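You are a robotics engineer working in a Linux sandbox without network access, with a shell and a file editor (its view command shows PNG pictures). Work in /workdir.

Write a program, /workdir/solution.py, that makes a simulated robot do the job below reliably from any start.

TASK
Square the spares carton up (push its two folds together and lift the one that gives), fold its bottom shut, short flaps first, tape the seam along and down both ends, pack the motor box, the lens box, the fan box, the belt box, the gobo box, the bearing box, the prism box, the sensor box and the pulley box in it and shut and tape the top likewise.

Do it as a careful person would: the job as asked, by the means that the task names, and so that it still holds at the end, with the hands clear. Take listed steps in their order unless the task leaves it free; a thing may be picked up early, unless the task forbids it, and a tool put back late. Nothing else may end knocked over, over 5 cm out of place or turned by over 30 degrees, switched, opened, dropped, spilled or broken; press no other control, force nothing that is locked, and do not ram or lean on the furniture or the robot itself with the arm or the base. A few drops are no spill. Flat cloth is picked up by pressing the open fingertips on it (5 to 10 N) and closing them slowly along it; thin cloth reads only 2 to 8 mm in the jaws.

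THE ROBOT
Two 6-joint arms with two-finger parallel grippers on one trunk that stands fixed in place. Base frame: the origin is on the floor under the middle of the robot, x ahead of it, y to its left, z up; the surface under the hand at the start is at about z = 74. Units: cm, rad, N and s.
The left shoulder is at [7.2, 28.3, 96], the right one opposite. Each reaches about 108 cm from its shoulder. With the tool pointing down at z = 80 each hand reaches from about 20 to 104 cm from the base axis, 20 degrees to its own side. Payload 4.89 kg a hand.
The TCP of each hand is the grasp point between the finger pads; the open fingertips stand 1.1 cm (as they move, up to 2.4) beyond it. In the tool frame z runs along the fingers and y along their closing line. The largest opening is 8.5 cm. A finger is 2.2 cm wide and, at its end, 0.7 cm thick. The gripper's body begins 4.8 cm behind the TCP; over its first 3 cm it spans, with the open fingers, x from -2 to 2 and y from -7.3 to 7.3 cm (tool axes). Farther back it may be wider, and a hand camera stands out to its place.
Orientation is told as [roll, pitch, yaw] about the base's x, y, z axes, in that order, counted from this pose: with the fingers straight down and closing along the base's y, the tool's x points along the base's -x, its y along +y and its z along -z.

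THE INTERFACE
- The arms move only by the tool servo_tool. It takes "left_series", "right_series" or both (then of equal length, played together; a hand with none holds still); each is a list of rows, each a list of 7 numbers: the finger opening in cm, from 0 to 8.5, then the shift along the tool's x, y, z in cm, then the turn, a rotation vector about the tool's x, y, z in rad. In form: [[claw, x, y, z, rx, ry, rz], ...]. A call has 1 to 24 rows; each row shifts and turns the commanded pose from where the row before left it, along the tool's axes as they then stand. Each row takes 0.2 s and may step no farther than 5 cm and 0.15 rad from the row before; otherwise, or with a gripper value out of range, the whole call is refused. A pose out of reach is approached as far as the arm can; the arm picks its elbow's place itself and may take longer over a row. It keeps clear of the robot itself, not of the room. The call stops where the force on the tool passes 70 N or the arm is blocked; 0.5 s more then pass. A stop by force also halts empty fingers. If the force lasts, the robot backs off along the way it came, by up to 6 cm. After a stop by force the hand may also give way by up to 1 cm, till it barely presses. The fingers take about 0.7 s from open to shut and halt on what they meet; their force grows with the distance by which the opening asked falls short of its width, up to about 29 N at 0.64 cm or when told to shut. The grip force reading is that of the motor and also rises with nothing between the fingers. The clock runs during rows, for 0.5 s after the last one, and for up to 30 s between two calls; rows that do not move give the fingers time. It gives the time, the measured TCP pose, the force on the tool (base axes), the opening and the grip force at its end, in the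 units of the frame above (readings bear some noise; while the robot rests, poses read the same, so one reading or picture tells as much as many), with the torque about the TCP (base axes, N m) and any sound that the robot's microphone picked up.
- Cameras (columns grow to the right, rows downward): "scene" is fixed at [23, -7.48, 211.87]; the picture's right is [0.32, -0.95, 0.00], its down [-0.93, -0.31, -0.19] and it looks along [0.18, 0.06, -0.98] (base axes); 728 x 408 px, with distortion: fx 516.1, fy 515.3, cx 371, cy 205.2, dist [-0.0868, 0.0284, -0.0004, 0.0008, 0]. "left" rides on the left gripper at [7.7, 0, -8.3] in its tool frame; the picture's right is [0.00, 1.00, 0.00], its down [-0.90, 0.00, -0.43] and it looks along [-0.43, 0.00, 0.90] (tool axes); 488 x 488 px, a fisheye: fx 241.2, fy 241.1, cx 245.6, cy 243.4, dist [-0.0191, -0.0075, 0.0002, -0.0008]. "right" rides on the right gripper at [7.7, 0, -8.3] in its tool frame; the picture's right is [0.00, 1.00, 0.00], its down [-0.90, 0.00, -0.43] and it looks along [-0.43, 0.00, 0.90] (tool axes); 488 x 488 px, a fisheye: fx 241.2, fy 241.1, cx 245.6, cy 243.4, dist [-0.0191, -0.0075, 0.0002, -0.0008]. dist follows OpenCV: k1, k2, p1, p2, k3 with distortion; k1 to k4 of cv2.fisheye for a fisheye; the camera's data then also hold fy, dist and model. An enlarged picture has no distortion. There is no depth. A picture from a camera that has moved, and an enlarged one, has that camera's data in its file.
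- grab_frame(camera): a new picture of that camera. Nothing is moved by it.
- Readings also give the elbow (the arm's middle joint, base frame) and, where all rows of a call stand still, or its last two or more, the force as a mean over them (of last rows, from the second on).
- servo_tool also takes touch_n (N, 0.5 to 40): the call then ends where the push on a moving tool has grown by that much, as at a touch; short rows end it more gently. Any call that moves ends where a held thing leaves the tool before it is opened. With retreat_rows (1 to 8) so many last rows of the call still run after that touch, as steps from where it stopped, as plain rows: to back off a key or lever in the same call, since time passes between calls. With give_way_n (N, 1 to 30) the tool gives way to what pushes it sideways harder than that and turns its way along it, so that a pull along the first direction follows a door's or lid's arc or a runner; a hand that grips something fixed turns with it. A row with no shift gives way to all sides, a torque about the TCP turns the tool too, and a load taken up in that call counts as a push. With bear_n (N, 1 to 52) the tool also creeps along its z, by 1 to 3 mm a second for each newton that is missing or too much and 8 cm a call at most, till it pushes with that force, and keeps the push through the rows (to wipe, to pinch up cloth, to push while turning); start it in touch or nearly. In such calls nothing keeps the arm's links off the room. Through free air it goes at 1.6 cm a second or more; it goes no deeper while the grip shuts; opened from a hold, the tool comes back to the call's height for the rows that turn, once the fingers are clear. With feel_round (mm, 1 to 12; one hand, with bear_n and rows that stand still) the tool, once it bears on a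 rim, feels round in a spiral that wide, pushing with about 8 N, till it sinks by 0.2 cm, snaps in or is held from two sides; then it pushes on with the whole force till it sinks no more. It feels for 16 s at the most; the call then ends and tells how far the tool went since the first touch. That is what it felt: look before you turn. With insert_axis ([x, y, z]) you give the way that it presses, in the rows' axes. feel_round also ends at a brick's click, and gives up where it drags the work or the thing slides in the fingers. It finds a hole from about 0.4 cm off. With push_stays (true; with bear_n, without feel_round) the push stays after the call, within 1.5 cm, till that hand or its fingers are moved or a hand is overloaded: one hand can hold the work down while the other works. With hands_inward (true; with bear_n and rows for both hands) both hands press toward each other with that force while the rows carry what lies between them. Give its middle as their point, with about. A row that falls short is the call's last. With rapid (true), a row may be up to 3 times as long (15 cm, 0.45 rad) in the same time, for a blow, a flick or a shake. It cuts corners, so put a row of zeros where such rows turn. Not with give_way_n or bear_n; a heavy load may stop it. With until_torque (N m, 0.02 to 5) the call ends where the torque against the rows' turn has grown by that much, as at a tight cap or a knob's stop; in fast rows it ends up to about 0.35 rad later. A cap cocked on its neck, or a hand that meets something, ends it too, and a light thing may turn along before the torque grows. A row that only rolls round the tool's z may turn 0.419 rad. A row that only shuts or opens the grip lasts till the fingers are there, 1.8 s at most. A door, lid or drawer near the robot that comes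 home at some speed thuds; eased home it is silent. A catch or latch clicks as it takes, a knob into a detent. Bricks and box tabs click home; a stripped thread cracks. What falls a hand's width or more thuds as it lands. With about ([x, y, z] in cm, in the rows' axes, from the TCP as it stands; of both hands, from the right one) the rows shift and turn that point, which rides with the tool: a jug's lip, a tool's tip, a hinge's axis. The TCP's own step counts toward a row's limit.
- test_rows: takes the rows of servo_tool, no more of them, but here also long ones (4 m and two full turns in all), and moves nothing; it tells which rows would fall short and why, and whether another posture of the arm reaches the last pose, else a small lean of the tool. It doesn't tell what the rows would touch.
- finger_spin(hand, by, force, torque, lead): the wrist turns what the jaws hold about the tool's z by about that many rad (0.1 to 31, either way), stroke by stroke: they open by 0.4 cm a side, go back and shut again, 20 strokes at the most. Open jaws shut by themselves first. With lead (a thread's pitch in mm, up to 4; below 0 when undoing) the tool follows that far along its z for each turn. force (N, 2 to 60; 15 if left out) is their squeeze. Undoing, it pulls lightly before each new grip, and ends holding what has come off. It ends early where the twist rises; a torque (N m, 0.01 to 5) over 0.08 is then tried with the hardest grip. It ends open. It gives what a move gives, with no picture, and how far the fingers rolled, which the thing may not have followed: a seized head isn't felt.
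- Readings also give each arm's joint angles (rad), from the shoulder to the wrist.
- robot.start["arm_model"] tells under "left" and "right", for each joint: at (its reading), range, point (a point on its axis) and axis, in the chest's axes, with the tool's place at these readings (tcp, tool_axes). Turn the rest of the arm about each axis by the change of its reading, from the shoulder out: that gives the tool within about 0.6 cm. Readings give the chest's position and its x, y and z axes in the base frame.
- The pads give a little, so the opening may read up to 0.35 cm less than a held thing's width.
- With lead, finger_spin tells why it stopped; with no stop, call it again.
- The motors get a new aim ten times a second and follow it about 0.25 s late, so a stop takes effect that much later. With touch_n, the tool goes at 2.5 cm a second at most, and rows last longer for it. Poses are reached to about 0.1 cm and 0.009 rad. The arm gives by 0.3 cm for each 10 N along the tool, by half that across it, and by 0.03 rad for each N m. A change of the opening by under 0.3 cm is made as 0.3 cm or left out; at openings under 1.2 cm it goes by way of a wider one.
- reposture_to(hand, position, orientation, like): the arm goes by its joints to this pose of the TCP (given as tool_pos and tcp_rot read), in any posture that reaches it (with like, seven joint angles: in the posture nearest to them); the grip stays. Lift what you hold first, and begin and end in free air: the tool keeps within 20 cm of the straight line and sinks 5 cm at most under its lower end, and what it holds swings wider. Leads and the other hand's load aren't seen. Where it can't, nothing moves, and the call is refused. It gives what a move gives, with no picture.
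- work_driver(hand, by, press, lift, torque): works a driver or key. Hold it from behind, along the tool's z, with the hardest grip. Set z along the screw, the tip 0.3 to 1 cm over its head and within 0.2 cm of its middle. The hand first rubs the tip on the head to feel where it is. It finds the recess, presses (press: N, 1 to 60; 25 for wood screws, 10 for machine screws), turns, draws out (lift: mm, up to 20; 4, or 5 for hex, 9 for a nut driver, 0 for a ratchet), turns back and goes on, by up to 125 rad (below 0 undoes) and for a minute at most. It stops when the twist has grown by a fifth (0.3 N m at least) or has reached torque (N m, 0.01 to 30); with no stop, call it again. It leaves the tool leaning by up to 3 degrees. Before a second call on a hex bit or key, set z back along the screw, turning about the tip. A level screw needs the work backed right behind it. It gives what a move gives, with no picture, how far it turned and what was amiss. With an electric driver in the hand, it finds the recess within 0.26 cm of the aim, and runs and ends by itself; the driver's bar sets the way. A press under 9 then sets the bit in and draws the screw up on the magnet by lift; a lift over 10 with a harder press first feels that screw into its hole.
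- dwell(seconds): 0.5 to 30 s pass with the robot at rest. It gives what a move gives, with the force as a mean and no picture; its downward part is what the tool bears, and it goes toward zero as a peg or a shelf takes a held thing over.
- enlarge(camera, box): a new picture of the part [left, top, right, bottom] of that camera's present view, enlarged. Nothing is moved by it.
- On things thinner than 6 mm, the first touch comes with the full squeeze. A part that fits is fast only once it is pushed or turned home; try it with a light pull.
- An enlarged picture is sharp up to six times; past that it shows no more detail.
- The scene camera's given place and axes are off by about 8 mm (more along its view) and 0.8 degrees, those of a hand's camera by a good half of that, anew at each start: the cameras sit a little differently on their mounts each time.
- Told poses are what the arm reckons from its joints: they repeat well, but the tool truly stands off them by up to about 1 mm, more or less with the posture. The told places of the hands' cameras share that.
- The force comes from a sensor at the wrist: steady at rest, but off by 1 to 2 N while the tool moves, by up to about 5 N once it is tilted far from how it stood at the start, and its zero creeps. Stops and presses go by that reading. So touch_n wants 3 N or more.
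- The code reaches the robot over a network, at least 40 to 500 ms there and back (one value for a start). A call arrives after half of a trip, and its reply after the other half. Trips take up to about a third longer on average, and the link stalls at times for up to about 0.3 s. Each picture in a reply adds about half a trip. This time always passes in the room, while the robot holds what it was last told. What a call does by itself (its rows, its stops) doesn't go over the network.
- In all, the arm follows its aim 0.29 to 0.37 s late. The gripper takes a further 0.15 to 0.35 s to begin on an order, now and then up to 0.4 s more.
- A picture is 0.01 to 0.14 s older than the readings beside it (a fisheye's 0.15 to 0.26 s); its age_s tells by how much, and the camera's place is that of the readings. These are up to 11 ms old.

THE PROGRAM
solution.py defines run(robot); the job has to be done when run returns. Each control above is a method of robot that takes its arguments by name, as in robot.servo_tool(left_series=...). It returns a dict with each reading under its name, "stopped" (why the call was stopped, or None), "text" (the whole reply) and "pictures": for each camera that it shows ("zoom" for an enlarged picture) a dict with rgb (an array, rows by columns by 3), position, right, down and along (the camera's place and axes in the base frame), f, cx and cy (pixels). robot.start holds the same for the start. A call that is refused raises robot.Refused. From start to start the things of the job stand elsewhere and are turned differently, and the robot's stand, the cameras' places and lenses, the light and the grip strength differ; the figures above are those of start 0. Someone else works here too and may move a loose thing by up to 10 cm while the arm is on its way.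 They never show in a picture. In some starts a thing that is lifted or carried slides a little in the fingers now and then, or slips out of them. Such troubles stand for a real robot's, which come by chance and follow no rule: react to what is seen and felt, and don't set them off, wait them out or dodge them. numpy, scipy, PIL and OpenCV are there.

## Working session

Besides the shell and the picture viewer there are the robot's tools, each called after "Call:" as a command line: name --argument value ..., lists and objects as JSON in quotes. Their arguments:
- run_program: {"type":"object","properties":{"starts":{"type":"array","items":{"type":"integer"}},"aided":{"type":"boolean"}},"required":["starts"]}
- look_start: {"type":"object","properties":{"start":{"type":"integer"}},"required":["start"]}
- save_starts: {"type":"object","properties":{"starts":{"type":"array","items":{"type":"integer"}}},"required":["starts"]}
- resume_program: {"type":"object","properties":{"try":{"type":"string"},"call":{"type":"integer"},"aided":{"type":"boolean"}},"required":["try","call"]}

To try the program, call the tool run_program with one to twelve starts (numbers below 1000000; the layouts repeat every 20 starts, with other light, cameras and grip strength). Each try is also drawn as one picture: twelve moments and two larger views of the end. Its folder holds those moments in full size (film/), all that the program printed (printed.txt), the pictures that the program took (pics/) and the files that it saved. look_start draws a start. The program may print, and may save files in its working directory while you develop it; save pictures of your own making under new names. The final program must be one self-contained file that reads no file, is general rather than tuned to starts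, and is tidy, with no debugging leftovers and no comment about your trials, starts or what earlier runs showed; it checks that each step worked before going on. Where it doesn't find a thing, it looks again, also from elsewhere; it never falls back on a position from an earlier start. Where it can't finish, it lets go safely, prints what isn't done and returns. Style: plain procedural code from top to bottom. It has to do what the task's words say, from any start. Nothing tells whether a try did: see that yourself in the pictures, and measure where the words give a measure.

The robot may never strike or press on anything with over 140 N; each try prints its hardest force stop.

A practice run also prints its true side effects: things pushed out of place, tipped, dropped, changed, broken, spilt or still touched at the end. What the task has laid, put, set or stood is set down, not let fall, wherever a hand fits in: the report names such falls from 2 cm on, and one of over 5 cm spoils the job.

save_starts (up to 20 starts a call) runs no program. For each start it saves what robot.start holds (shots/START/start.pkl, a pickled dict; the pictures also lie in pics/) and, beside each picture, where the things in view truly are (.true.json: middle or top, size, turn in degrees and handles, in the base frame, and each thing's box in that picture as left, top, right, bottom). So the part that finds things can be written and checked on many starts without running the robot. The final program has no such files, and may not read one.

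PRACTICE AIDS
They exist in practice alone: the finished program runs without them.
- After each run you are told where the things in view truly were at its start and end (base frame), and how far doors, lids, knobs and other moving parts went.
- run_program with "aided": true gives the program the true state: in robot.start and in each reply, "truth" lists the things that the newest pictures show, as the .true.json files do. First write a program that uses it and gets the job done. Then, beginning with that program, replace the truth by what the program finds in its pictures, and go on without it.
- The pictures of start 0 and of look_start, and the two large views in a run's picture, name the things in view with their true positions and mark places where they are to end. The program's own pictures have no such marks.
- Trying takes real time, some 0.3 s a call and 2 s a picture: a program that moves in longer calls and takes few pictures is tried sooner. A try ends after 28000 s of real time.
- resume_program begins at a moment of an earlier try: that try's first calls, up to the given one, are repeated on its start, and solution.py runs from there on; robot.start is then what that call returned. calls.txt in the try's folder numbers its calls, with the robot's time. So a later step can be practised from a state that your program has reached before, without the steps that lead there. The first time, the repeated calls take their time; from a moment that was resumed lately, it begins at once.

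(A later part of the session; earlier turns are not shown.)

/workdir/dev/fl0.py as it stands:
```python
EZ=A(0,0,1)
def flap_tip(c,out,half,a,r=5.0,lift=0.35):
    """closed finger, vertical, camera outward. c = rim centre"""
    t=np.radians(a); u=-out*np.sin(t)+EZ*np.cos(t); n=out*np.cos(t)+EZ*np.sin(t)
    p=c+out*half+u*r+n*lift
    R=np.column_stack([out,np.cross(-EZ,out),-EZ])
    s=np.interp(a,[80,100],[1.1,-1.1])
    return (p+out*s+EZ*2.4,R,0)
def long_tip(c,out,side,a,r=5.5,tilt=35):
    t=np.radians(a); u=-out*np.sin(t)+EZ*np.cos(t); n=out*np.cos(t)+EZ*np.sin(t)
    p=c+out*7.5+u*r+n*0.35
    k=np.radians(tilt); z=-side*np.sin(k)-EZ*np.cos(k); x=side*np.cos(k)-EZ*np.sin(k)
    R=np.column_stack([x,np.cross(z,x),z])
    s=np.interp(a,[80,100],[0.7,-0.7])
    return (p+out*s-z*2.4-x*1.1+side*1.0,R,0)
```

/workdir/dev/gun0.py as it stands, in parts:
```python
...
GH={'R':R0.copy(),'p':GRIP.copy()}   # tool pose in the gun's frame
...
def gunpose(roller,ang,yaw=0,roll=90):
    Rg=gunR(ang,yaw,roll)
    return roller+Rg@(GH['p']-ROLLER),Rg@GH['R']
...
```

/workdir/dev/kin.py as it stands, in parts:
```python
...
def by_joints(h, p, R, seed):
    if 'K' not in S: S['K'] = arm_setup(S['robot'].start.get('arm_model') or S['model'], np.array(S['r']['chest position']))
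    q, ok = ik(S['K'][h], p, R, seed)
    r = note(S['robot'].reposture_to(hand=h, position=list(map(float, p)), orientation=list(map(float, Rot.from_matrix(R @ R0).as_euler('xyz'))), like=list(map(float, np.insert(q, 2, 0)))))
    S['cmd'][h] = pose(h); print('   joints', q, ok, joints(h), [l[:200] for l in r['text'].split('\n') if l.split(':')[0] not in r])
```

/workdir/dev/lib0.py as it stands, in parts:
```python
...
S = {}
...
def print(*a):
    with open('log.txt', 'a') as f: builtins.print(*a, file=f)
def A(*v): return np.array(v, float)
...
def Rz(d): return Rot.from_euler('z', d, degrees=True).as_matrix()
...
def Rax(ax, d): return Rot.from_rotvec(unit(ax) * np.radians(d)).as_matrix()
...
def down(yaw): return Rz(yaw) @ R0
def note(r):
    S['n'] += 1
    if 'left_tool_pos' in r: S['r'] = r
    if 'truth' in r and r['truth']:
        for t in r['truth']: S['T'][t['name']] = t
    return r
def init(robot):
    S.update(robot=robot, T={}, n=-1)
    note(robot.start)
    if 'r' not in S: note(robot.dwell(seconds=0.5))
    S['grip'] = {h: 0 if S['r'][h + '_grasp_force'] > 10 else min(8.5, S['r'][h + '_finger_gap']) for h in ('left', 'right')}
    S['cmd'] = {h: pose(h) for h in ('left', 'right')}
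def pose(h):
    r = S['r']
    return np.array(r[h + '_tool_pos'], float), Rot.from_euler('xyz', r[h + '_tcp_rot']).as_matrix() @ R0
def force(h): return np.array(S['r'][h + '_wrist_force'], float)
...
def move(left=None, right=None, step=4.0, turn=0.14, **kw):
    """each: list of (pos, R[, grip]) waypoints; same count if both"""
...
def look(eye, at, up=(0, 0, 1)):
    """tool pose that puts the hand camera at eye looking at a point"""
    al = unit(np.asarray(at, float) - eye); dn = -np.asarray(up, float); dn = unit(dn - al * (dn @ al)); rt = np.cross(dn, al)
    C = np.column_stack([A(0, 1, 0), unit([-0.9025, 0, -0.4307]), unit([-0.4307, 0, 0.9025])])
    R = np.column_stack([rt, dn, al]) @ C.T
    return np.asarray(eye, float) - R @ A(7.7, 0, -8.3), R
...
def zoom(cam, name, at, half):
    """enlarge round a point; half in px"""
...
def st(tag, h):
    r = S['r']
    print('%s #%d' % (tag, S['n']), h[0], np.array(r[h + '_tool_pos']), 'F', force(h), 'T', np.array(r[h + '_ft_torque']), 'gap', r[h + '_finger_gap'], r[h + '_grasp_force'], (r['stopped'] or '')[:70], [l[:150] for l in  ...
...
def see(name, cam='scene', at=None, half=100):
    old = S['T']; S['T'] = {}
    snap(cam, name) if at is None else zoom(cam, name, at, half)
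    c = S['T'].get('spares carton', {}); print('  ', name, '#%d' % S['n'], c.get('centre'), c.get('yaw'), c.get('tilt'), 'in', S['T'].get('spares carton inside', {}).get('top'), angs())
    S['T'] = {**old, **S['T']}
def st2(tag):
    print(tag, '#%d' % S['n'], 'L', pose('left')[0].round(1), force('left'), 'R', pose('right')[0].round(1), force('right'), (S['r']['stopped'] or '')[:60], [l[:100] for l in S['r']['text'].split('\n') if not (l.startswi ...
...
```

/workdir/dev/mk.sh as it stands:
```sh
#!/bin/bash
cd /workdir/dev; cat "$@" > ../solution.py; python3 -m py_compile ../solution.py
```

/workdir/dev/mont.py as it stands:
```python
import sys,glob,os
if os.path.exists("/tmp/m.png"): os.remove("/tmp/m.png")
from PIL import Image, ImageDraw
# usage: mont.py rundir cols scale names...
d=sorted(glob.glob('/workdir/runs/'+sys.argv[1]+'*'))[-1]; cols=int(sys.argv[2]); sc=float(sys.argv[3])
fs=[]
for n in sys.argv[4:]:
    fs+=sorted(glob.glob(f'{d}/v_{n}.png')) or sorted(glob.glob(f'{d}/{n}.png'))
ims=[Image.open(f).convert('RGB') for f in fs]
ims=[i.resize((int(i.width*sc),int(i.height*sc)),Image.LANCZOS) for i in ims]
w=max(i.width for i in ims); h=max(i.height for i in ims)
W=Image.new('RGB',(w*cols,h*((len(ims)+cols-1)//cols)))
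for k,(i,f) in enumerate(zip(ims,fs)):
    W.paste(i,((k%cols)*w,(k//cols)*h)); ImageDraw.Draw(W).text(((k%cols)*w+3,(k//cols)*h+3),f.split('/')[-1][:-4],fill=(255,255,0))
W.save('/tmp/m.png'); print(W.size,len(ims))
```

View /tmp/m.png

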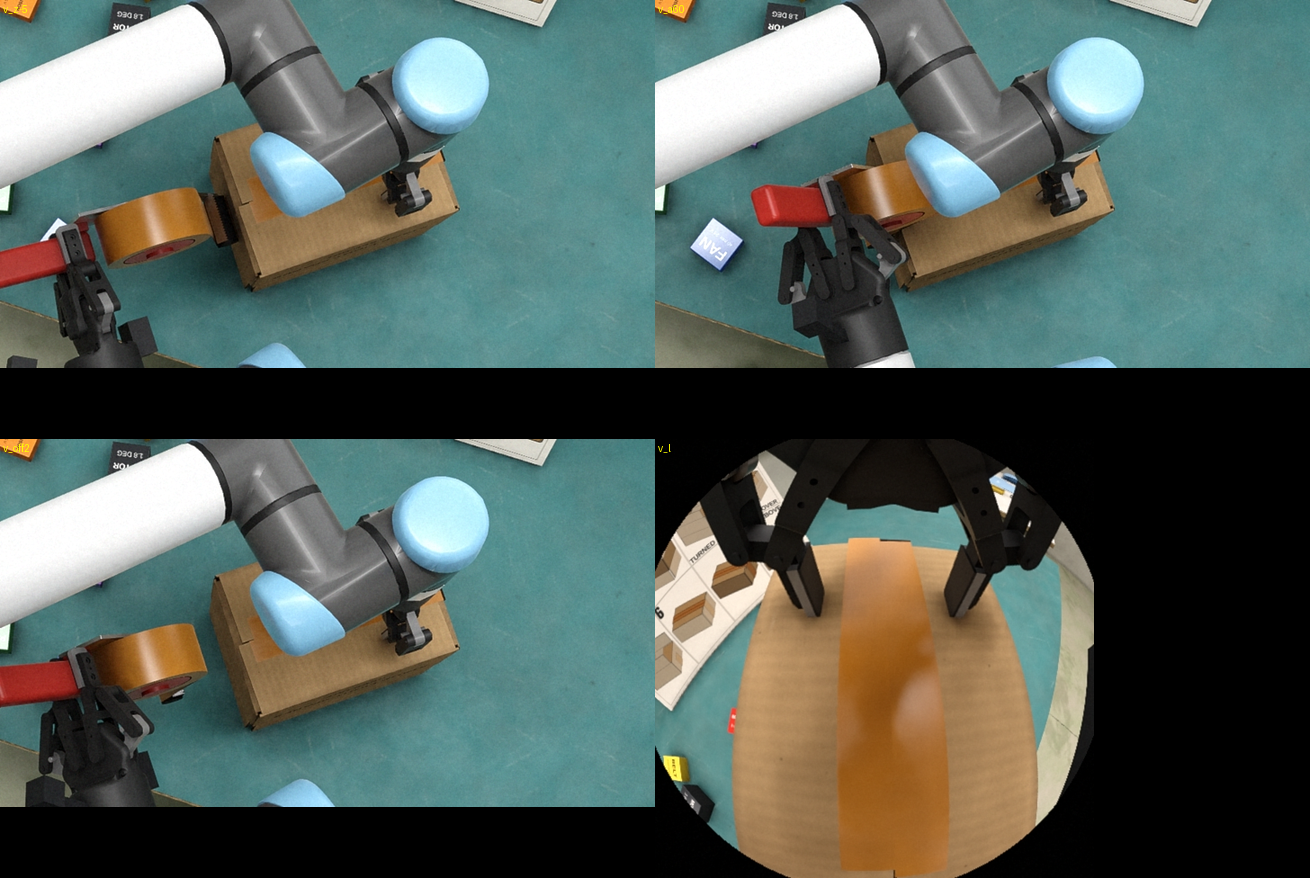

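```bash
cd /workdir/dev
cat > e9.py <<'EOF'
def run(robot):
    init(robot)
    c=A(49.9,-15.8,91.5); Y=-54; ex=Rz(Y)@A(1,0,0); ey=np.cross(EZ,ex)
    GH['p']=A(-4.56,-1.67,-0.08)
    def G(s,z,ang): return gunpose(c+ex*s+EZ*z,ang,Y)
    def rep(tag):
        st(tag,'right')
    move(right=[G(-15,3,25),G(-8,3,25)]); rep('over')
    move(right=G(-8,0.3,25),step=0.5); rep('on')
    move(right=G(-11.3,0.3,25),step=0.5); rep('edge')
    for a in (30,60,90):
        r=0.3+0.3*a/90; t=np.radians(a)
        move(right=G(-11.0-r*np.sin(t),r*np.cos(t),25),step=0.5); rep('c%d'%a)
    for z in (-1,-3,-5,-6.5):
        move(right=G(-11.6,z,25),step=0.5); rep('z%d'%z)
    for a in (35,40,45,50,55,60):
        move(right=G(-11.8,-6.5,a),turn=0.04); rep('a%d'%a)
    move(right=G(-14,-6.5,50),step=0.5); rep('off'); move(right=[G(-18,-5,50),G(-18,4,60),gunpose(A(35,-30,96),70,-65)]); rep('off2')
    move(left=(S['cmd']['left'][0]+EZ*10,S['cmd']['left'][1]))
    move(left=look(c+ex*25+EZ*10+ey*6,c+ex*11-EZ*4,-ex)); st('l','left'); zoom('left','l0',c+ex*11-EZ*4,110)
    move(left=[(c+EZ*15,down(Y)),look(c-ex*25+EZ*6+ey*6,c-ex*11-EZ*4,-ex)]); st('l','left'); zoom('left','l1',c-ex*11-EZ*4,110)
    see('top','scene',c,80)
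EOF
./mk.sh lib0.py kin.py model0.py fl0.py gun0.py e9.py
```

```text
(no output)
```

Call:
resume_program --try "031_start0" --call 139 --aided true

```text
start 0: the program ran to its end; ended at 305 s after 25 calls; force stops 1, the hardest at 76 N; side effects: sp gun is still touched; picture: runs/032_start0/film.png
truly, at the start (base frame, cm): spares carton middle [46.0, -9.5, 74.2], turned -90.0 degrees; motor box middle [63.1, 11.8, 75.8], turned 100.0 degrees; spares carton inside top [41.8, -9.5, 81.8], turned -90.0 degrees; lens box middle [52.2, 30.8, 75.6], turned 163.0 degrees; fan box middle [35.6, 8.6, 75.2], turned 57.0 degrees; belt box middle [70.4, 11.7, 75.1], turned 138.0 degrees; gobo box middle [49.8, 12.4, 75.0], turned -85.0 degrees; bearing box middle [64.1, -5.2, 75.4], turned -148.0 degrees; prism box middle [38.6, 20.4, 75.5], turned 104.0 degrees; sensor box middle [62.1, 26.1, 75.0], turned 176.0 degrees; pulley box middle [48.8, 21.8, 75.3], turned -110.0 degrees; spares carton back top flap middle [54.6, -24.5, 75.1], turned to 0.0 degrees (shut 90.0, open 0.0); carton leaflet middle [88.9, -15.0, 87.3], turned -90.0 degrees; spares carton front top flap middle [54.6, -9.5, 74.2], turned to 0.0 degrees (shut 90.0, open 0.0); spares carton left top flap middle [54.2, -6.0, 74.8], turned to 0.0 degrees (shut 90.0, open 0.0); spares carton back wall middle [46.0, -24.5, 75.1], turned to 178.0 degrees (shut 90.0, open 0.0)
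truly, at the end (base frame, cm): spares carton middle [47.9, -24.3, 86.4], turned -54.0 degrees; motor box middle [63.1, 11.8, 75.8], turned 100.0 degrees; spares carton inside top [54.1, -19.8, 90.6], turned -54.0 degrees; lens box middle [52.2, 30.8, 75.6], turned 163.0 degrees; fan box middle [35.5, 10.9, 75.2], turned 71.0 degrees; belt box middle [70.4, 11.7, 75.1], turned 138.0 degrees; gobo box middle [49.8, 12.4, 75.0], turned -85.0 degrees; bearing box middle [64.1, -5.2, 75.4], turned -148.0 degrees; prism box middle [38.6, 20.4, 75.5], turned 104.0 degrees; sensor box middle [62.1, 26.1, 75.0], turned 176.0 degrees; pulley box middle [48.8, 21.8, 75.3], turned -110.0 degrees; red tape gun middle [36.0, -22.1, 110.4], turned -57.0 degrees; spares carton left wall middle [47.5, -10.8, 86.4], turned to 89.5 degrees (shut 90.0, open 0.0); spares carton left bottom flap middle [49.8, -13.9, 90.7], turned to 91.7 degrees (shut 90.0, open 0.0); spares carton left top flap middle [47.5, -10.8, 78.1], turned to -0.6 degrees (shut 90.0, open 0.0); spares carton back bottom flap middle [57.3, -17.6, 91.2], turned to 90.3 degrees (shut 90.0, open 0.0)
truly, parts that move: spares carton back top flap turns from 90 (shut) to 0 (open) degrees: 0 at the start, 0 to 0 on the way, 0 at the end; spares carton front top flap turns from 90 (shut) to 0 (open) degrees: 0 at the start, 0 to 0 on the way, 0 at the end; spares carton left top flap turns from 90 (shut) to 0 (open) degrees: 0 at the start, -0.6 to 0 on the way, -0.6 at the end; spares carton back wall turns from 90 (shut) to 0 (open) degrees: 178 at the start, 92.1 to 178 on the way, 92.1 at the end; spares carton left bottom flap turns from 90 (shut) to 0 (open) degrees: 90.2 at the start, 90.2 to 98.3 on the way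, 91.7 at the end; spares carton left wall turns from 90 (shut) to 0 (open) degrees: 87.9 at the start, 87.9 to 89.5 on the way, 89.5 at the end; spares carton front bottom flap turns from 90 (shut) to 0 (open) degrees: 90.3 at the start, 90.3 to 90.4 on the way, 90.4 at the end; spares carton back bottom flap turns from 90 (shut) to 0 (open) degrees: 90.3 at the start, 90.3 to 90.4 on the way, 90.3 at the end
```

```bash
cd /workdir; cat runs/032*/log.txt; tail -1 runs/032*/calls.txt; cd dev; python3 mont.py 032 3 0.7 l0 l1 top
```

```text
over #1 r [ 36.08   3.26 105.55] F [-0.2 -3.7 -6. ] T [0.34 0.   0.36] gap 2.2 29.0  
on #2 r [ 36.13   3.29 102.92] F [ 0.3 -2.4  0.1] T [-0.34 -0.45  0.43] gap 2.2 28.7  ['heard: rip']
edge #3 r [ 34.16   5.97 102.83] F [-0.4 -2.8 -0.6] T [-0.29 -0.43  0.44] gap 2.2 29.2  ['heard: rip']
c30 #4 r [ 34.21   5.96 102.88] F [-1.  -2.  -0.2] T [-0.22 -0.33  0.43] gap 2.2 28.4  
c60 #5 r [ 34.08   6.07 102.84] F [-0.6 -2.2 -0.4] T [-0.19 -0.27  0.45] gap 2.2 29.2  
c90 #6 r [ 33.91   6.28 102.62] F [-2.7  0.9 -0.6] T [ 0.09 -0.13  0.38] gap 2.2 29.2  
z-1 #7 r [ 33.77   6.57 101.99] F [-7.3  8.   9.3] T [-0.38 -0.64  0.53] gap 2.2 28.8  
z-3 #8 r [ 33.59   6.97 100.23] F [-13.   19.2  14.4] T [-0.45 -0.78  0.73] gap 2.44 28.9  
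z-5 #9 r [33.43  7.12 98.57] F [-20.6  26.2  23.2] T [-1.71 -1.27  0.13] gap 2.6 28.7  
z-6 #10 r [33.31  7.16 97.08] F [-25.4  28.   24.8] T [-2.4  -1.65 -0.41] gap 2.76 29.0  
a35 #11 r [ 34.27   5.85 100.16] F [-30.2  33.6  36.6] T [-2.53 -1.61 -0.53] gap 2.81 28.6  
a40 #12 r [ 34.84   5.2  101.59] F [-2.5  0.2  2. ] T [-0.36 -0.52  0.36] gap 2.76 28.8 stopped in row 3 (right hand): the force on the tool passed its limit  ['stops so far: 1, the hardest at 76 N']
a45 #13 r [ 36.05   3.64 102.27] F [-25.7  29.5  46.3] T [-3.01 -1.84 -0.44] gap 2.92 28.4  ['stops so far: 1, the hardest at 76 N']
a50 #14 r [ 37.01   2.36 103.1 ] F [-21.   24.2  44.9] T [-3.1  -1.66 -0.18] gap 3.04 28.0  ['stops so far: 1, the hardest at 76 N']
a55 #15 r [ 38.25   0.53 102.87] F [  2.8 -10.9  -6.2] T [ 0.   -0.2   0.66] gap 2.68 17.6  ['stops so far: 1, the hardest at 76 N']
a60 #16 r [ 39.27  -1.09 102.66] F [-0.1 -3.3 -6.4] T [ 0.28 -0.07  0.35] gap 2.2 28.9  ['stops so far: 1, the hardest at 76 N']
off #17 r [ 36.25   3.12 101.37] F [ 0.2 -3.5 -5.7] T [0.27 0.   0.41] gap 2.2 28.9  ['heard: snap', 'stops so far: 1, the hardest at 76 N']
off2 #18 r [ 34.42 -19.29 113.91] F [-0.6 -3.1 -5.4] T [ 0.19 -0.06  0.35] gap 2.2 28.5  ['stops so far: 1, the hardest at 76 N']
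l #20 l [ 55.23 -22.27 100.45] F [-0.3  0.1 -0.5] T [-0.01 -0.02  0.  ] gap 0.0 23.2  ['stops so far: 1, the hardest at 76 N']
l #22 l [44.37 -1.74 93.84] F [0.9 1.  2. ] T [ 0.03  0.08 -0.09] gap 0.0 23.2  ['stops so far: 1, the hardest at 76 N']
   top #25 [47.9, -24.3, 86.4] -54.0 90 in [54.1, -19.8, 90.6] bbf=90.3 lbf=91.7 ltf=-0.6 lw=89.5
164 304.6 s enlarge
(1527, 341) 3
```

View /tmp/m.png

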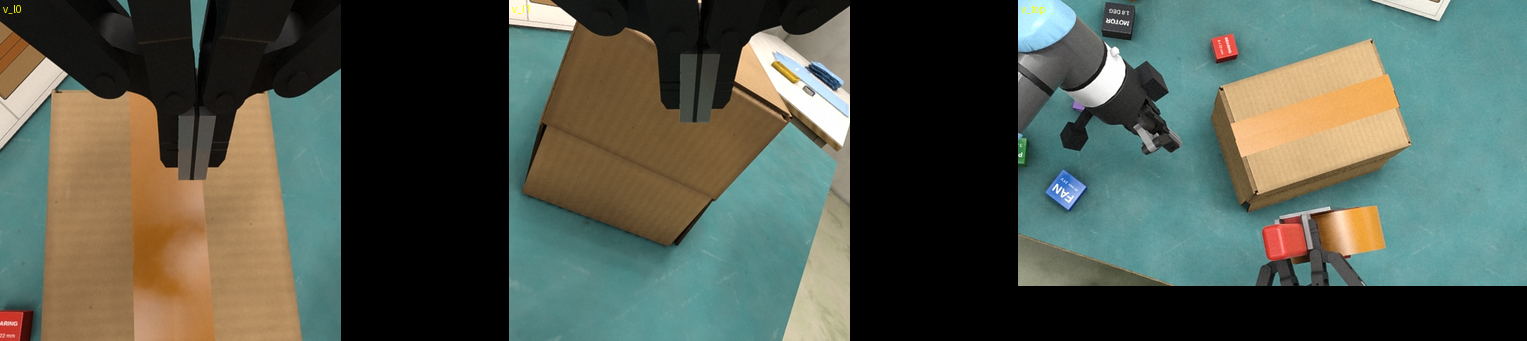

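```bash
cd /workdir/dev; sed -i "s/0 if S\['r'\]\[h + '_grasp_force'\] > 10 else/0 if S['r'][h + '_grasp_force'] > 10 and S['r'][h + '_finger_gap'] < 3 else/" lib0.py
cat > tp0.py <<'EOF'
def soft(ang):
    a=np.radians(ang); h=A(-np.cos(a),np.sin(a)); p=A(np.sin(a),np.cos(a))
    return 0.025*np.outer(h,h)+0.13*np.outer(p,p)
def roll_on(T,pts,f=6):
    """pts: (s, z, normal angle, ang); normal angle 0 = first wall, 90 = top, 180 = second wall"""
    for s,z,al,ang in pts:
        n=A(np.cos(np.radians(al)),np.sin(np.radians(al))); C=soft(ang)
        q=A(s,z)+n*1.1+T['o']-f*C@n
        r=move(right=gunpose(T['c']+T['ex']*q[0]+EZ*q[1],ang,T['Y']),step=1.0,turn=0.08)
        F=force('right')-T['F0']; fn=A(F@T['ex'],F[2])@n
        T['o']+=n*np.clip((fn-f)*(n@C@n)*0.7,-0.3,0.4)
        print('   roll',s,z,al,ang,'fn %.1f'%fn,A(F@T['ex'],F[2]).round(1),'o',T['o'],'gap',S['r']['right_finger_gap'],r.get('heard') or '',r['stopped'] or '')
EOF
cat > e7.py <<'EOF'
def run(robot):
    init(robot)
    c=A(49.9,-15.8,91.5); Y=-54; ex=Rz(Y)@A(1,0,0); ey=np.cross(EZ,ex)
    GH['p']=A(-4.65,-1.67,-0.08)
    def G(s,z,ang): return gunpose(c+ex*s+EZ*z,ang,Y)
    RL=down(Y)
    move(right=gunpose(A(62,-44,86),90,-10))
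    by_joints('right',*G(15,-6,125),A(-0.54,0.16,2.14,0.73,-0.42,0.44)); note(robot.dwell(seconds=0.5))
    T=dict(c=c,ex=ex,Y=Y,F0=force('right'),o=A(0,0))
    roll_on(T,[(11.35,z,0,125) for z in (-6,-6,-5,-3.5,-2,-0.5)]+[(11.2,-0.2,al,125-al*0.4) for al in (20,40,60,80)]+[(s,0,90,90) for s in (10.5,9,7)])
    move(left=[(c-ex*7+EZ*8,RL),(c-ex*7+ey*16+EZ*12,RL)])
    roll_on(T,[(5,0,90,75),(3,0,90,60),(1,0,90,45),(-1,0,90,30),(-4,0,90,30),(-7,0,90,30),(-9.5,0,90,30)])
    move(left=[(c+ex*5+ey*15+EZ*12,RL),(c+ex*5+EZ*8,RL)])
    move(left=[(c+ex*5+EZ*2,RL),(c+ex*5+EZ*0.8,RL)],step=1.5); st2('hold')
    roll_on(T,[(-10.8,0,90,30)]+[(-11.2,-0.2,al,30) for al in (105,120,135,150,165,180)]+[(-11.35,z,180,30) for z in (-1,-2,-3.5,-5,-6.5)],7)
    roll_on(T,[(-11.35,-6.5,180,a) for a in (38,44,48,52,56,60)],5)
    move(right=G(-14,-6.5,50),step=0.5); st('off','right'); move(right=[G(-18,-5,50),G(-18,4,60),gunpose(A(35,-34,96),70,-65)]); st('off2','right')
    move(left=(S['cmd']['left'][0]+EZ*10,S['cmd']['left'][1]))
    move(left=look(c-ex*28+EZ*4+ey*6,c-ex*11-EZ*2,-ex)); st('l','left'); zoom('left','l1',c-ex*11-EZ*4,110)
    move(left=[(c+EZ*15,down(Y)),(c+ex*22+ey*3+EZ*6,Rax(ey,25)@down(Y+180-20))]); st('l','left'); zoom('left','l0',c+ex*11-EZ*4,110)
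    see('top','scene',c,80)
EOF
./mk.sh lib0.py kin.py model0.py fl0.py gun0.py tp0.py e7.py
```

```text
(no output)
```

Call:
resume_program --try "027_start0" --call 106

```text
start 0: the program ran to its end; ended at 290 s after 53 calls; force stops 0; side effects: sp fan on the floor; sp gun is still touched; picture: runs/033_start0/film.png
truly, at the start (base frame, cm): spares carton middle [46.0, -9.5, 74.2], turned -90.0 degrees; motor box middle [63.1, 11.8, 75.8], turned 100.0 degrees; spares carton inside top [41.8, -9.5, 81.8], turned -90.0 degrees; lens box middle [52.2, 30.8, 75.6], turned 163.0 degrees; fan box middle [35.6, 8.6, 75.2], turned 57.0 degrees; belt box middle [70.4, 11.7, 75.1], turned 138.0 degrees; gobo box middle [49.8, 12.4, 75.0], turned -85.0 degrees; bearing box middle [64.1, -5.2, 75.4], turned -148.0 degrees; prism box middle [38.6, 20.4, 75.5], turned 104.0 degrees; sensor box middle [62.1, 26.1, 75.0], turned 176.0 degrees; pulley box middle [48.8, 21.8, 75.3], turned -110.0 degrees; spares carton back top flap middle [54.6, -24.5, 75.1], turned to 0.0 degrees (shut 90.0, open 0.0); carton leaflet middle [88.9, -15.0, 87.3], turned -90.0 degrees; spares carton front top flap middle [54.6, -9.5, 74.2], turned to 0.0 degrees (shut 90.0, open 0.0); spares carton left top flap middle [54.2, -6.0, 74.8], turned to 0.0 degrees (shut 90.0, open 0.0); spares carton back wall middle [46.0, -24.5, 75.1], turned to 178.0 degrees (shut 90.0, open 0.0)
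truly, at the end (base frame, cm): spares carton middle [27.1, 4.1, 86.4], turned -43.0 degrees; motor box middle [63.1, 11.8, 75.8], turned 100.0 degrees; spares carton inside top [32.3, 9.7, 90.6], turned -43.0 degrees; lens box middle [52.2, 30.8, 75.6], turned 163.0 degrees; fan box middle [21.3, 23.1, 1.2], turned 45.0 degrees; belt box middle [70.4, 11.7, 75.1], turned 138.0 degrees; gobo box middle [49.8, 12.4, 75.0], turned -85.0 degrees; bearing box middle [64.1, -5.2, 75.4], turned -148.0 degrees; prism box middle [38.6, 20.4, 75.5], turned 104.0 degrees; sensor box middle [62.1, 26.1, 75.0], turned 176.0 degrees; pulley box middle [48.8, 21.8, 75.3], turned -110.0 degrees; red tape gun middle [36.4, -22.2, 110.1], turned -53.0 degrees; spares carton right wall middle [40.8, 2.0, 86.4], turned to 88.1 degrees (shut 90.0, open 0.0); spares carton right bottom flap middle [38.0, 4.6, 90.8], turned to 89.8 degrees (shut 90.0, open 0.0); spares carton front bottom flap middle [29.7, 6.9, 91.2], turned to 90.1 degrees (shut 90.0, open 0.0); carton leaflet middle [88.9, -15.0, 87.3], turned -90.0 degrees
truly, parts that move: spares carton back top flap turns from 90 (shut) to 0 (open) degrees: 0 at the start, 0 to 0 on the way, 0 at the end; spares carton front top flap turns from 90 (shut) to 0 (open) degrees: 0 at the start, 0 to 0 on the way, 0 at the end; spares carton left top flap turns from 90 (shut) to 0 (open) degrees: 0 at the start, 0 to 0 on the way, 0 at the end; spares carton back wall turns from 90 (shut) to 0 (open) degrees: 178 at the start, 92.1 to 178 on the way, 92.1 at the end; spares carton left bottom flap turns from 90 (shut) to 0 (open) degrees: 90.2 at the start, 89.9 to 90.2 on the way, 90 at the end; spares carton left wall turns from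 90 (shut) to 0 (open) degrees: 87.9 at the start, 87.9 to 87.9 on the way, 87.9 at the end; spares carton front bottom flap turns from 90 (shut) to 0 (open) degrees: 90.3 at the start, 90 to 90.3 on the way, 90.1 at the end; spares carton back bottom flap turns from 90 (shut) to 0 (open) degrees: 90.3 at the start, 90.1 to 90.3 on the way, 90.1 at the end
```

```bash
cd /workdir; cat runs/033*/log.txt; tail -1 runs/033*/calls.txt; cd dev; python3 mont.py 033 3 0.8 l0 l1 top
```

```text
   joints [-0.58  0.3   2.05  0.78 -0.36  0.61] True [-0.58  0.3   2.05  0.78 -0.36  0.6 ] []
   roll 11.35 -6 0 125 fn 6.6 [6.6 0.5] o [0.04 0.  ] gap 2.24  
   roll 11.35 -6 0 125 fn 6.6 [6.6 0.4] o [0.08 0.  ] gap 2.24  
   roll 11.35 -5 0 125 fn 5.3 [ 5.3 -1.4] o [0.04 0.  ] gap 2.24  
   roll 11.35 -3.5 0 125 fn 4.5 [ 4.5 -1.5] o [-0.06  0.  ] gap 2.24 rip 
   roll 11.35 -2 0 125 fn 4.6 [ 4.6 -1.7] o [-0.15  0.  ] gap 2.24  
   roll 11.35 -0.5 0 125 fn 4.4 [ 4.4 -1.3] o [-0.26  0.  ] gap 2.28 rip 
   roll 11.2 -0.2 20 117.0 fn 5.6 [6. 0.] o [-0.28 -0.01] gap 2.28  
   roll 11.2 -0.2 40 109.0 fn 4.7 [4.8 1.6] o [-0.32 -0.04] gap 2.28 rip 
   roll 11.2 -0.2 60 101.0 fn 2.3 [3.6 0.6] o [-0.37 -0.12] gap 2.28  
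   roll 11.2 -0.2 80 93.0 fn 1.6 [4.3 0.9] o [-0.38 -0.2 ] gap 2.28  
   roll 10.5 0 90 90 fn 4.1 [6.2 4.1] o [-0.38 -0.23] gap 2.28  
   roll 9 0 90 90 fn 6.3 [6.5 6.3] o [-0.38 -0.23] gap 2.48  
   roll 7 0 90 90 fn 4.3 [6.8 4.3] o [-0.38 -0.26] gap 2.76  
   roll 5 0 90 75 fn -0.7 [ 0.2 -0.7] o [-0.38 -0.41] gap 2.2  
   roll 3 0 90 60 fn 2.1 [2.5 2.1] o [-0.38 -0.55] gap 2.16  
   roll 1 0 90 45 fn 3.3 [2.1 3.3] o [-0.38 -0.69] gap 2.2  
   roll -1 0 90 30 fn -0.2 [ 1.1 -0.2] o [-0.38 -0.99] gap 2.16  
   roll -4 0 90 30 fn -0.2 [ 0.9 -0.2] o [-0.38 -1.29] gap 2.16  
   roll -7 0 90 30 fn 1.8 [2.1 1.8] o [-0.38 -1.59] gap 2.16  
   roll -9.5 0 90 30 fn 3.1 [3.3 3.1] o [-0.38 -1.8 ] gap 2.2  
hold #26 L [ 52.8 -19.7  91.5] [0.5 0.  1.2] R [ 35.5   4.2 103. ] [ 1.2 -4.1 -1.8]  
   roll -10.8 0 90 30 fn 4.5 [3.9 4.5] o [-0.38 -1.99] gap 2.2  
   roll -11.2 -0.2 105 30 fn 2.9 [4.8 4.3] o [-0.32 -2.2 ] gap 2.24  
   roll -11.2 -0.2 120 30 fn 2.7 [4.1 5.5] o [-0.25 -2.33] gap 2.28  
   roll -11.2 -0.2 135 30 fn 2.8 [2.7 6.7] o [-0.18 -2.4 ] gap 2.28  
   roll -11.2 -0.2 150 30 fn 3.3 [0.9 8.2] o [-0.12 -2.43] gap 2.28  
   roll -11.2 -0.2 165 30 fn -0.1 [2.1 7.6] o [ 0.03 -2.47] gap 2.28 rip 
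   roll -11.2 -0.2 180 30 fn -1.5 [1.5 7.2] o [ 0.33 -2.47] gap 2.28  
   roll -11.35 -1 180 30 fn -1.3 [1.3 7.9] o [ 0.63 -2.47] gap 2.36  
   roll -11.35 -2 180 30 fn -1.2 [1.2 9.4] o [ 0.92 -2.47] gap 2.44 snap 
   roll -11.35 -3.5 180 30 fn -0.4 [ 0.4 11.1] o [ 1.18 -2.47] gap 2.64  
   roll -11.35 -5 180 30 fn 1.5 [-1.5 26.7] o [ 1.38 -2.47] gap 2.84  
   roll -11.35 -6.5 180 30 fn 1.8 [-1.8 52.7] o [ 1.57 -2.47] gap 2.96  
   roll -11.35 -6.5 180 38 fn -0.1 [0.1 9.7] o [ 1.8  -2.47] gap 3.12  
   roll -11.35 -6.5 180 44 fn -2.0 [2.  7.1] o [ 2.1  -2.47] gap 2.96  
   roll -11.35 -6.5 180 48 fn -2.4 [2.4 7.1] o [ 2.4  -2.47] gap 2.76  
   roll -11.35 -6.5 180 52 fn -3.4 [3.4 4.9] o [ 2.7  -2.47] gap 2.6  
   roll -11.35 -6.5 180 56 fn -3.9 [3.9 4.7] o [ 3.   -2.47] gap 2.36  
   roll -11.35 -6.5 180 60 fn -0.5 [ 0.5 -0.2] o [ 3.3  -2.47] gap 2.2  
off #45 r [ 36.19   3.25 101.75] F [ 0.2 -3.8 -5.4] T [ 0.24 -0.08  0.34] gap 2.16 28.9  
off2 #46 r [ 34.5  -19.06 114.44] F [-0.2 -2.9 -5.9] T [ 0.25 -0.08  0.34] gap 2.2 29.3  ['the left forearm leant on something, up to 6 N', 'heard: thud']
l #48 l [43.82  0.63 93.47] F [1.3 1.8 3.5] T [ 0.23  0.06 -0.17] gap 7.28 0.2  
l #50 l [ 56.78 -22.81 101.47] F [-0.3 -0.2  0.3] T [ 0.   -0.03  0.02] gap 7.28 0.0  
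   top #53 None None None in None 
159 289.5 s enlarge
(1746, 390) 3
```

View /tmp/m.png

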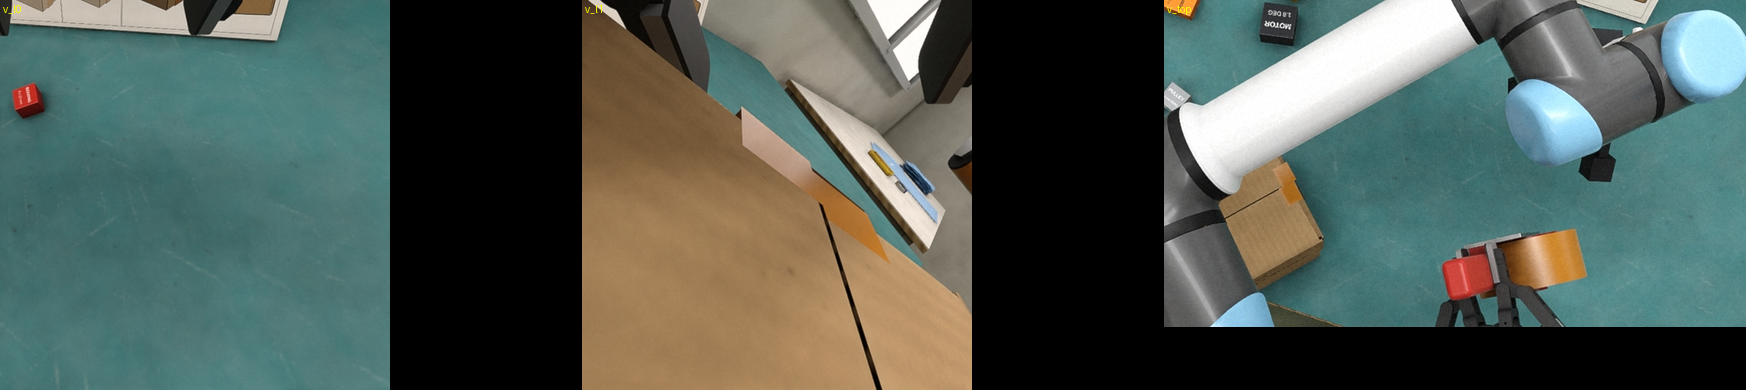

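```bash
cd /workdir/dev
cat > tp0.py <<'EOF'
def soft(ang):
    a=np.radians(ang); h=A(-np.cos(a),np.sin(a)); p=A(np.sin(a),np.cos(a))
    return 0.025*np.outer(h,h)+0.13*np.outer(p,p)
def gp(T,q,ang): return gunpose(T['c']+T['ex']*q[0]+EZ*q[1],ang,T['Y'])
def felt(T):
    F=force('right')-T['F0']; return A(F@T['ex'],F[2])
def roll_on(T,pts,n,f=5):
    """pts: (s, z, ang) contact points on one face with normal n"""
    for s,z,ang in pts:
        C=soft(ang)
        q=A(s,z)+n*(1.1+T['o'])-f*C@n
        r=move(right=gp(T,q,ang),step=1.0,turn=0.08)
        fn=felt(T)@n
        T['o']+=np.clip((fn-f)*(n@C@n)*0.7,-0.25,0.4)
        print('   roll',s,z,ang,'fn %.1f'%fn,felt(T).round(1),'o %.2f'%T['o'],'gap',S['r']['right_finger_gap'],r.get('heard') or '',r['stopped'] or '')
def land(T,s,z,ang,n,gap=0.6):
    move(right=gp(T,A(s,z)+n*(1.1+gap),ang),step=1.0,turn=0.08)
    r=move(right=gp(T,A(s,z)+n*(1.1-1.2),ang),step=0.1,touch_n=3)
    p0=gp(T,A(s,z)+n*1.1,ang)[0]; d=pose('right')[0]-p0; d=A(d@T['ex'],d[2])@n
    fn=felt(T)@n; T['o']=d+max(0,fn)*(n@soft(ang)@n)*0.8
    print('   land',s,z,ang,'d %.2f fn %.1f o %.2f'%(d,fn,T['o']),r.get('heard') or '',(r['stopped'] or '')[:40])
EOF
cat > e7.py <<'EOF'
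def run(robot):
    init(robot)
    c=A(49.9,-15.8,91.5); Y=-54; ex=Rz(Y)@A(1,0,0); ey=np.cross(EZ,ex)
    GH['p']=A(-4.65,-1.67,-0.08)
    def G(s,z,ang): return gunpose(c+ex*s+EZ*z,ang,Y)
    RL=down(Y)
    move(right=gunpose(A(62,-44,86),90,-10))
    by_joints('right',*G(15,-6,110),A(-0.54,0.16,2.14,0.73,-0.42,0.44)); note(robot.dwell(seconds=0.5))
    T=dict(c=c,ex=ex,Y=Y,F0=force('right'),o=0)
    land(T,11.35,-6,110,A(1,0))
    roll_on(T,[(11.35,z,110) for z in (-5,-3.5,-2,-0.5,0.6)],A(1,0),4.5)
    move(right=[G(11.7,1.7,105),G(10.8,1.8,75)],step=1,turn=0.08)
    land(T,10.6,0,70,A(0,1))
    roll_on(T,[(s,0,70) for s in (10,9,8)],A(0,1))
    move(left=[(c-ex*7+EZ*8,RL),(c-ex*7+ey*16+EZ*12,RL)])
    roll_on(T,[(6,0,55),(4,0,40),(1,0,30),(-2,0,30),(-5,0,30),(-8,0,30),(-10,0,30)],A(0,1))
    move(left=[(c+ex*5+ey*15+EZ*12,RL),(c+ex*5+EZ*8,RL)])
    move(left=[(c+ex*5+EZ*2,RL),(c+ex*5+EZ*0.8,RL)],step=1.5); st2('hold')
    roll_on(T,[(-11,0,30),(-11.8,0,30)],A(0,1))
    move(right=[G(-13.1,0.5,30)],step=0.6)
    land(T,-11.35,-1.0,30,A(-1,0))
    roll_on(T,[(-11.35,z,30) for z in (-1.5,-2.5,-3.5,-5,-6.5)],A(-1,0),6)
    roll_on(T,[(-11.35,-6.5,a) for a in (38,44,48,52,56,60)],A(-1,0),4)
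    move(right=G(-14,-6.5,50),step=0.5); st('off','right'); move(right=[G(-18,-5,50),G(-18,4,60),gunpose(A(30,-34,96),70,-65)]); st('off2','right')
    move(left=(S['cmd']['left'][0]+EZ*10,S['cmd']['left'][1]))
    move(left=look(c-ex*28+EZ*4+ey*6,c-ex*11+EZ*3,-ex)); st('l','left'); zoom('left','l1',c-ex*11-EZ*3,90)
    see('top','scene',c,80)
EOF
./mk.sh lib0.py kin.py model0.py fl0.py gun0.py tp0.py e7.py
```

```text
(no output)
```

Call:
resume_program --try "027_start0" --call 106

```text
start 0: the program ran to its end; ended at 286 s after 49 calls; force stops 0; side effects: sp gun is still touched; picture: runs/034_start0/film.png
truly, at the start (base frame, cm): spares carton middle [46.0, -9.5, 74.2], turned -90.0 degrees; motor box middle [63.1, 11.8, 75.8], turned 100.0 degrees; spares carton inside top [41.8, -9.5, 81.8], turned -90.0 degrees; lens box middle [52.2, 30.8, 75.6], turned 163.0 degrees; fan box middle [35.6, 8.6, 75.2], turned 57.0 degrees; belt box middle [70.4, 11.7, 75.1], turned 138.0 degrees; gobo box middle [49.8, 12.4, 75.0], turned -85.0 degrees; bearing box middle [64.1, -5.2, 75.4], turned -148.0 degrees; prism box middle [38.6, 20.4, 75.5], turned 104.0 degrees; sensor box middle [62.1, 26.1, 75.0], turned 176.0 degrees; pulley box middle [48.8, 21.8, 75.3], turned -110.0 degrees; spares carton back top flap middle [54.6, -24.5, 75.1], turned to 0.0 degrees (shut 90.0, open 0.0); carton leaflet middle [88.9, -15.0, 87.3], turned -90.0 degrees; spares carton front top flap middle [54.6, -9.5, 74.2], turned to 0.0 degrees (shut 90.0, open 0.0); spares carton left top flap middle [54.2, -6.0, 74.8], turned to 0.0 degrees (shut 90.0, open 0.0); spares carton back wall middle [46.0, -24.5, 75.1], turned to 178.0 degrees (shut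 90.0, open 0.0)
truly, at the end (base frame, cm): spares carton middle [44.4, -22.0, 86.4], turned -53.0 degrees; motor box middle [63.1, 11.8, 75.8], turned 100.0 degrees; spares carton inside top [50.5, -17.4, 90.6], turned -53.0 degrees; lens box middle [52.2, 30.8, 75.6], turned 163.0 degrees; fan box middle [35.5, 10.9, 75.2], turned 71.0 degrees; belt box middle [70.4, 11.7, 75.1], turned 138.0 degrees; gobo box middle [49.8, 12.4, 75.0], turned -85.0 degrees; bearing box middle [64.1, -5.2, 75.4], turned -148.0 degrees; prism box middle [38.6, 20.4, 75.5], turned 104.0 degrees; sensor box middle [62.1, 26.1, 75.0], turned 176.0 degrees; pulley box middle [48.8, 21.8, 75.3], turned -110.0 degrees; red tape gun middle [33.1, -20.4, 110.8], turned -59.0 degrees; spares carton left wall middle [44.1, -8.7, 86.4], turned to 87.7 degrees (shut 90.0, open 0.0); spares carton left bottom flap middle [46.2, -11.8, 90.8], turned to 90.0 degrees (shut 90.0, open 0.0); spares carton back bottom flap middle [54.0, -15.6, 91.4], turned to 87.3 degrees (shut 90.0, open 0.0); spares carton left top flap middle [44.1, -8.7, 78.2], turned to -0.0 degrees (shut 90.0, open 0.0)
truly, parts that move: spares carton back top flap turns from 90 (shut) to 0 (open) degrees: 0 at the start, 0 to 0 on the way, 0 at the end; spares carton front top flap turns from 90 (shut) to 0 (open) degrees: 0 at the start, 0 to 0 on the way, 0 at the end; spares carton left top flap turns from 90 (shut) to 0 (open) degrees: 0 at the start, 0 to 0 on the way, -0 at the end; spares carton back wall turns from 90 (shut) to 0 (open) degrees: 178 at the start, 92.3 to 178 on the way, 92.3 at the end; spares carton left bottom flap turns from 90 (shut) to 0 (open) degrees: 90.2 at the start, 90 to 90.2 on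 the way, 90 at the end; spares carton left wall turns from 90 (shut) to 0 (open) degrees: 87.9 at the start, 87.7 to 87.9 on the way, 87.7 at the end; spares carton front bottom flap turns from 90 (shut) to 0 (open) degrees: 90.3 at the start, 87 to 90.3 on the way, 87.5 at the end; spares carton back bottom flap turns from 90 (shut) to 0 (open) degrees: 90.3 at the start, 86.1 to 90.3 on the way, 87.3 at the end
```

```bash
cd /workdir; cat runs/034*/log.txt; tail -1 runs/034*/calls.txt; cd dev; python3 mont.py 034 3 0.9 l1 top
```

```text
   joints [-0.55  0.18  2.1   0.72 -0.4   0.35] True [-0.54  0.18  2.1   0.71 -0.4   0.34] []
   land 11.35 -6 110 d 0.11 fn -0.1 o 0.11  stopped in row 9 (right hand): the force
   roll 11.35 -5 110 fn 3.9 [ 3.9 -1.4] o 0.06 gap 2.24  
   roll 11.35 -3.5 110 fn 3.6 [ 3.6 -1.3] o -0.01 gap 2.24 rip 
   roll 11.35 -2 110 fn 4.5 [ 4.5 -1.3] o -0.01 gap 2.24  
   roll 11.35 -0.5 110 fn 4.2 [ 4.2 -1.5] o -0.04 gap 2.24 rip 
   roll 11.35 0.6 110 fn 1.2 [ 1.2 -0.2] o -0.29 gap 2.24  
   land 10.6 0 70 d 0.33 fn 2.3 o 0.40 rip stopped in row 8 (right hand): the force
   roll 10 0 70 fn 6.4 [1.  6.4] o 0.43 gap 2.2  
   roll 9 0 70 fn 4.6 [0.8 4.6] o 0.42 gap 2.2  
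   roll 8 0 70 fn 6.0 [1. 6.] o 0.45 gap 2.2 rip 
   roll 6 0 55 fn 4.5 [0.5 4.5] o 0.43 gap 2.2 rip 
   roll 4 0 40 fn 4.2 [0.6 4.2] o 0.38 gap 2.2 rip 
   roll 1 0 30 fn 5.8 [-0.1  5.8] o 0.44 gap 2.2 rip 
   roll -2 0 30 fn 4.5 [0.3 4.5] o 0.40 gap 2.2 rip 
   roll -5 0 30 fn 4.6 [0.9 4.6] o 0.37 gap 2.2 rip 
   roll -8 0 30 fn 4.6 [-0.1  4.6] o 0.34 gap 2.2 rip 
   roll -10 0 30 fn 5.2 [0.9 5.2] o 0.36 gap 2.2 rip 
hold #26 L [ 52.9 -19.8  93.1] [-1.   2.   9.2] R [ 35.4   4.4 104.7] [ 0.3 -3.9 -0.6]  
   roll -11 0 30 fn 4.5 [0.6 4.5] o 0.32 gap 2.2  
   roll -11.8 0 30 fn -0.2 [ 0.1 -0.2] o 0.07 gap 2.2  
   land -11.35 -1.0 30 d -0.11 fn 2.3 o -0.02 rip stopped in row 11 (right hand): the forc
   roll -11.35 -1.5 30 fn 6.7 [-6.7  5.6] o 0.01 gap 2.2  
   roll -11.35 -2.5 30 fn 10.0 [-10.   11.9] o 0.15 gap 2.2  
   roll -11.35 -3.5 30 fn 12.9 [-12.9  15.4] o 0.40 gap 2.28  
   roll -11.35 -5 30 fn 12.0 [-12.   13.6] o 0.61 gap 2.52  
   roll -11.35 -6.5 30 fn 0.5 [-0.5 -0.2] o 0.42 gap 2.24  
   roll -11.35 -6.5 38 fn 0.8 [-0.8 -0.7] o 0.27 gap 2.24  
   roll -11.35 -6.5 44 fn 0.4 [-0.4 -0.9] o 0.08 gap 2.24  
   roll -11.35 -6.5 48 fn 0.6 [-0.6 -0.7] o -0.12 gap 2.24  
   roll -11.35 -6.5 52 fn 0.7 [-0.7 -0.8] o -0.32 gap 2.24  
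   roll -11.35 -6.5 56 fn 0.6 [-0.6 -0.1] o -0.56 gap 2.24  
   roll -11.35 -6.5 60 fn 5.9 [-5.9  2.8] o -0.42 gap 2.24  
off #43 r [ 36.18   3.22 101.47] F [ 0.3 -3.7 -5.3] T [0.26 0.03 0.45] gap 2.24 28.7  
off2 #44 r [ 31.51 -17.48 114.24] F [-0.2 -3.  -5.3] T [0.2  0.01 0.33] gap 2.2 28.2  ['heard: snap']
l #46 l [44.67  0.98 96.1 ] F [1.9 3.4 5.1] T [ 0.63 -0.08 -0.27] gap 7.24 0.0  
   top #49 None None None in None 
155 286.4 s enlarge
(1965, 439) 2
```

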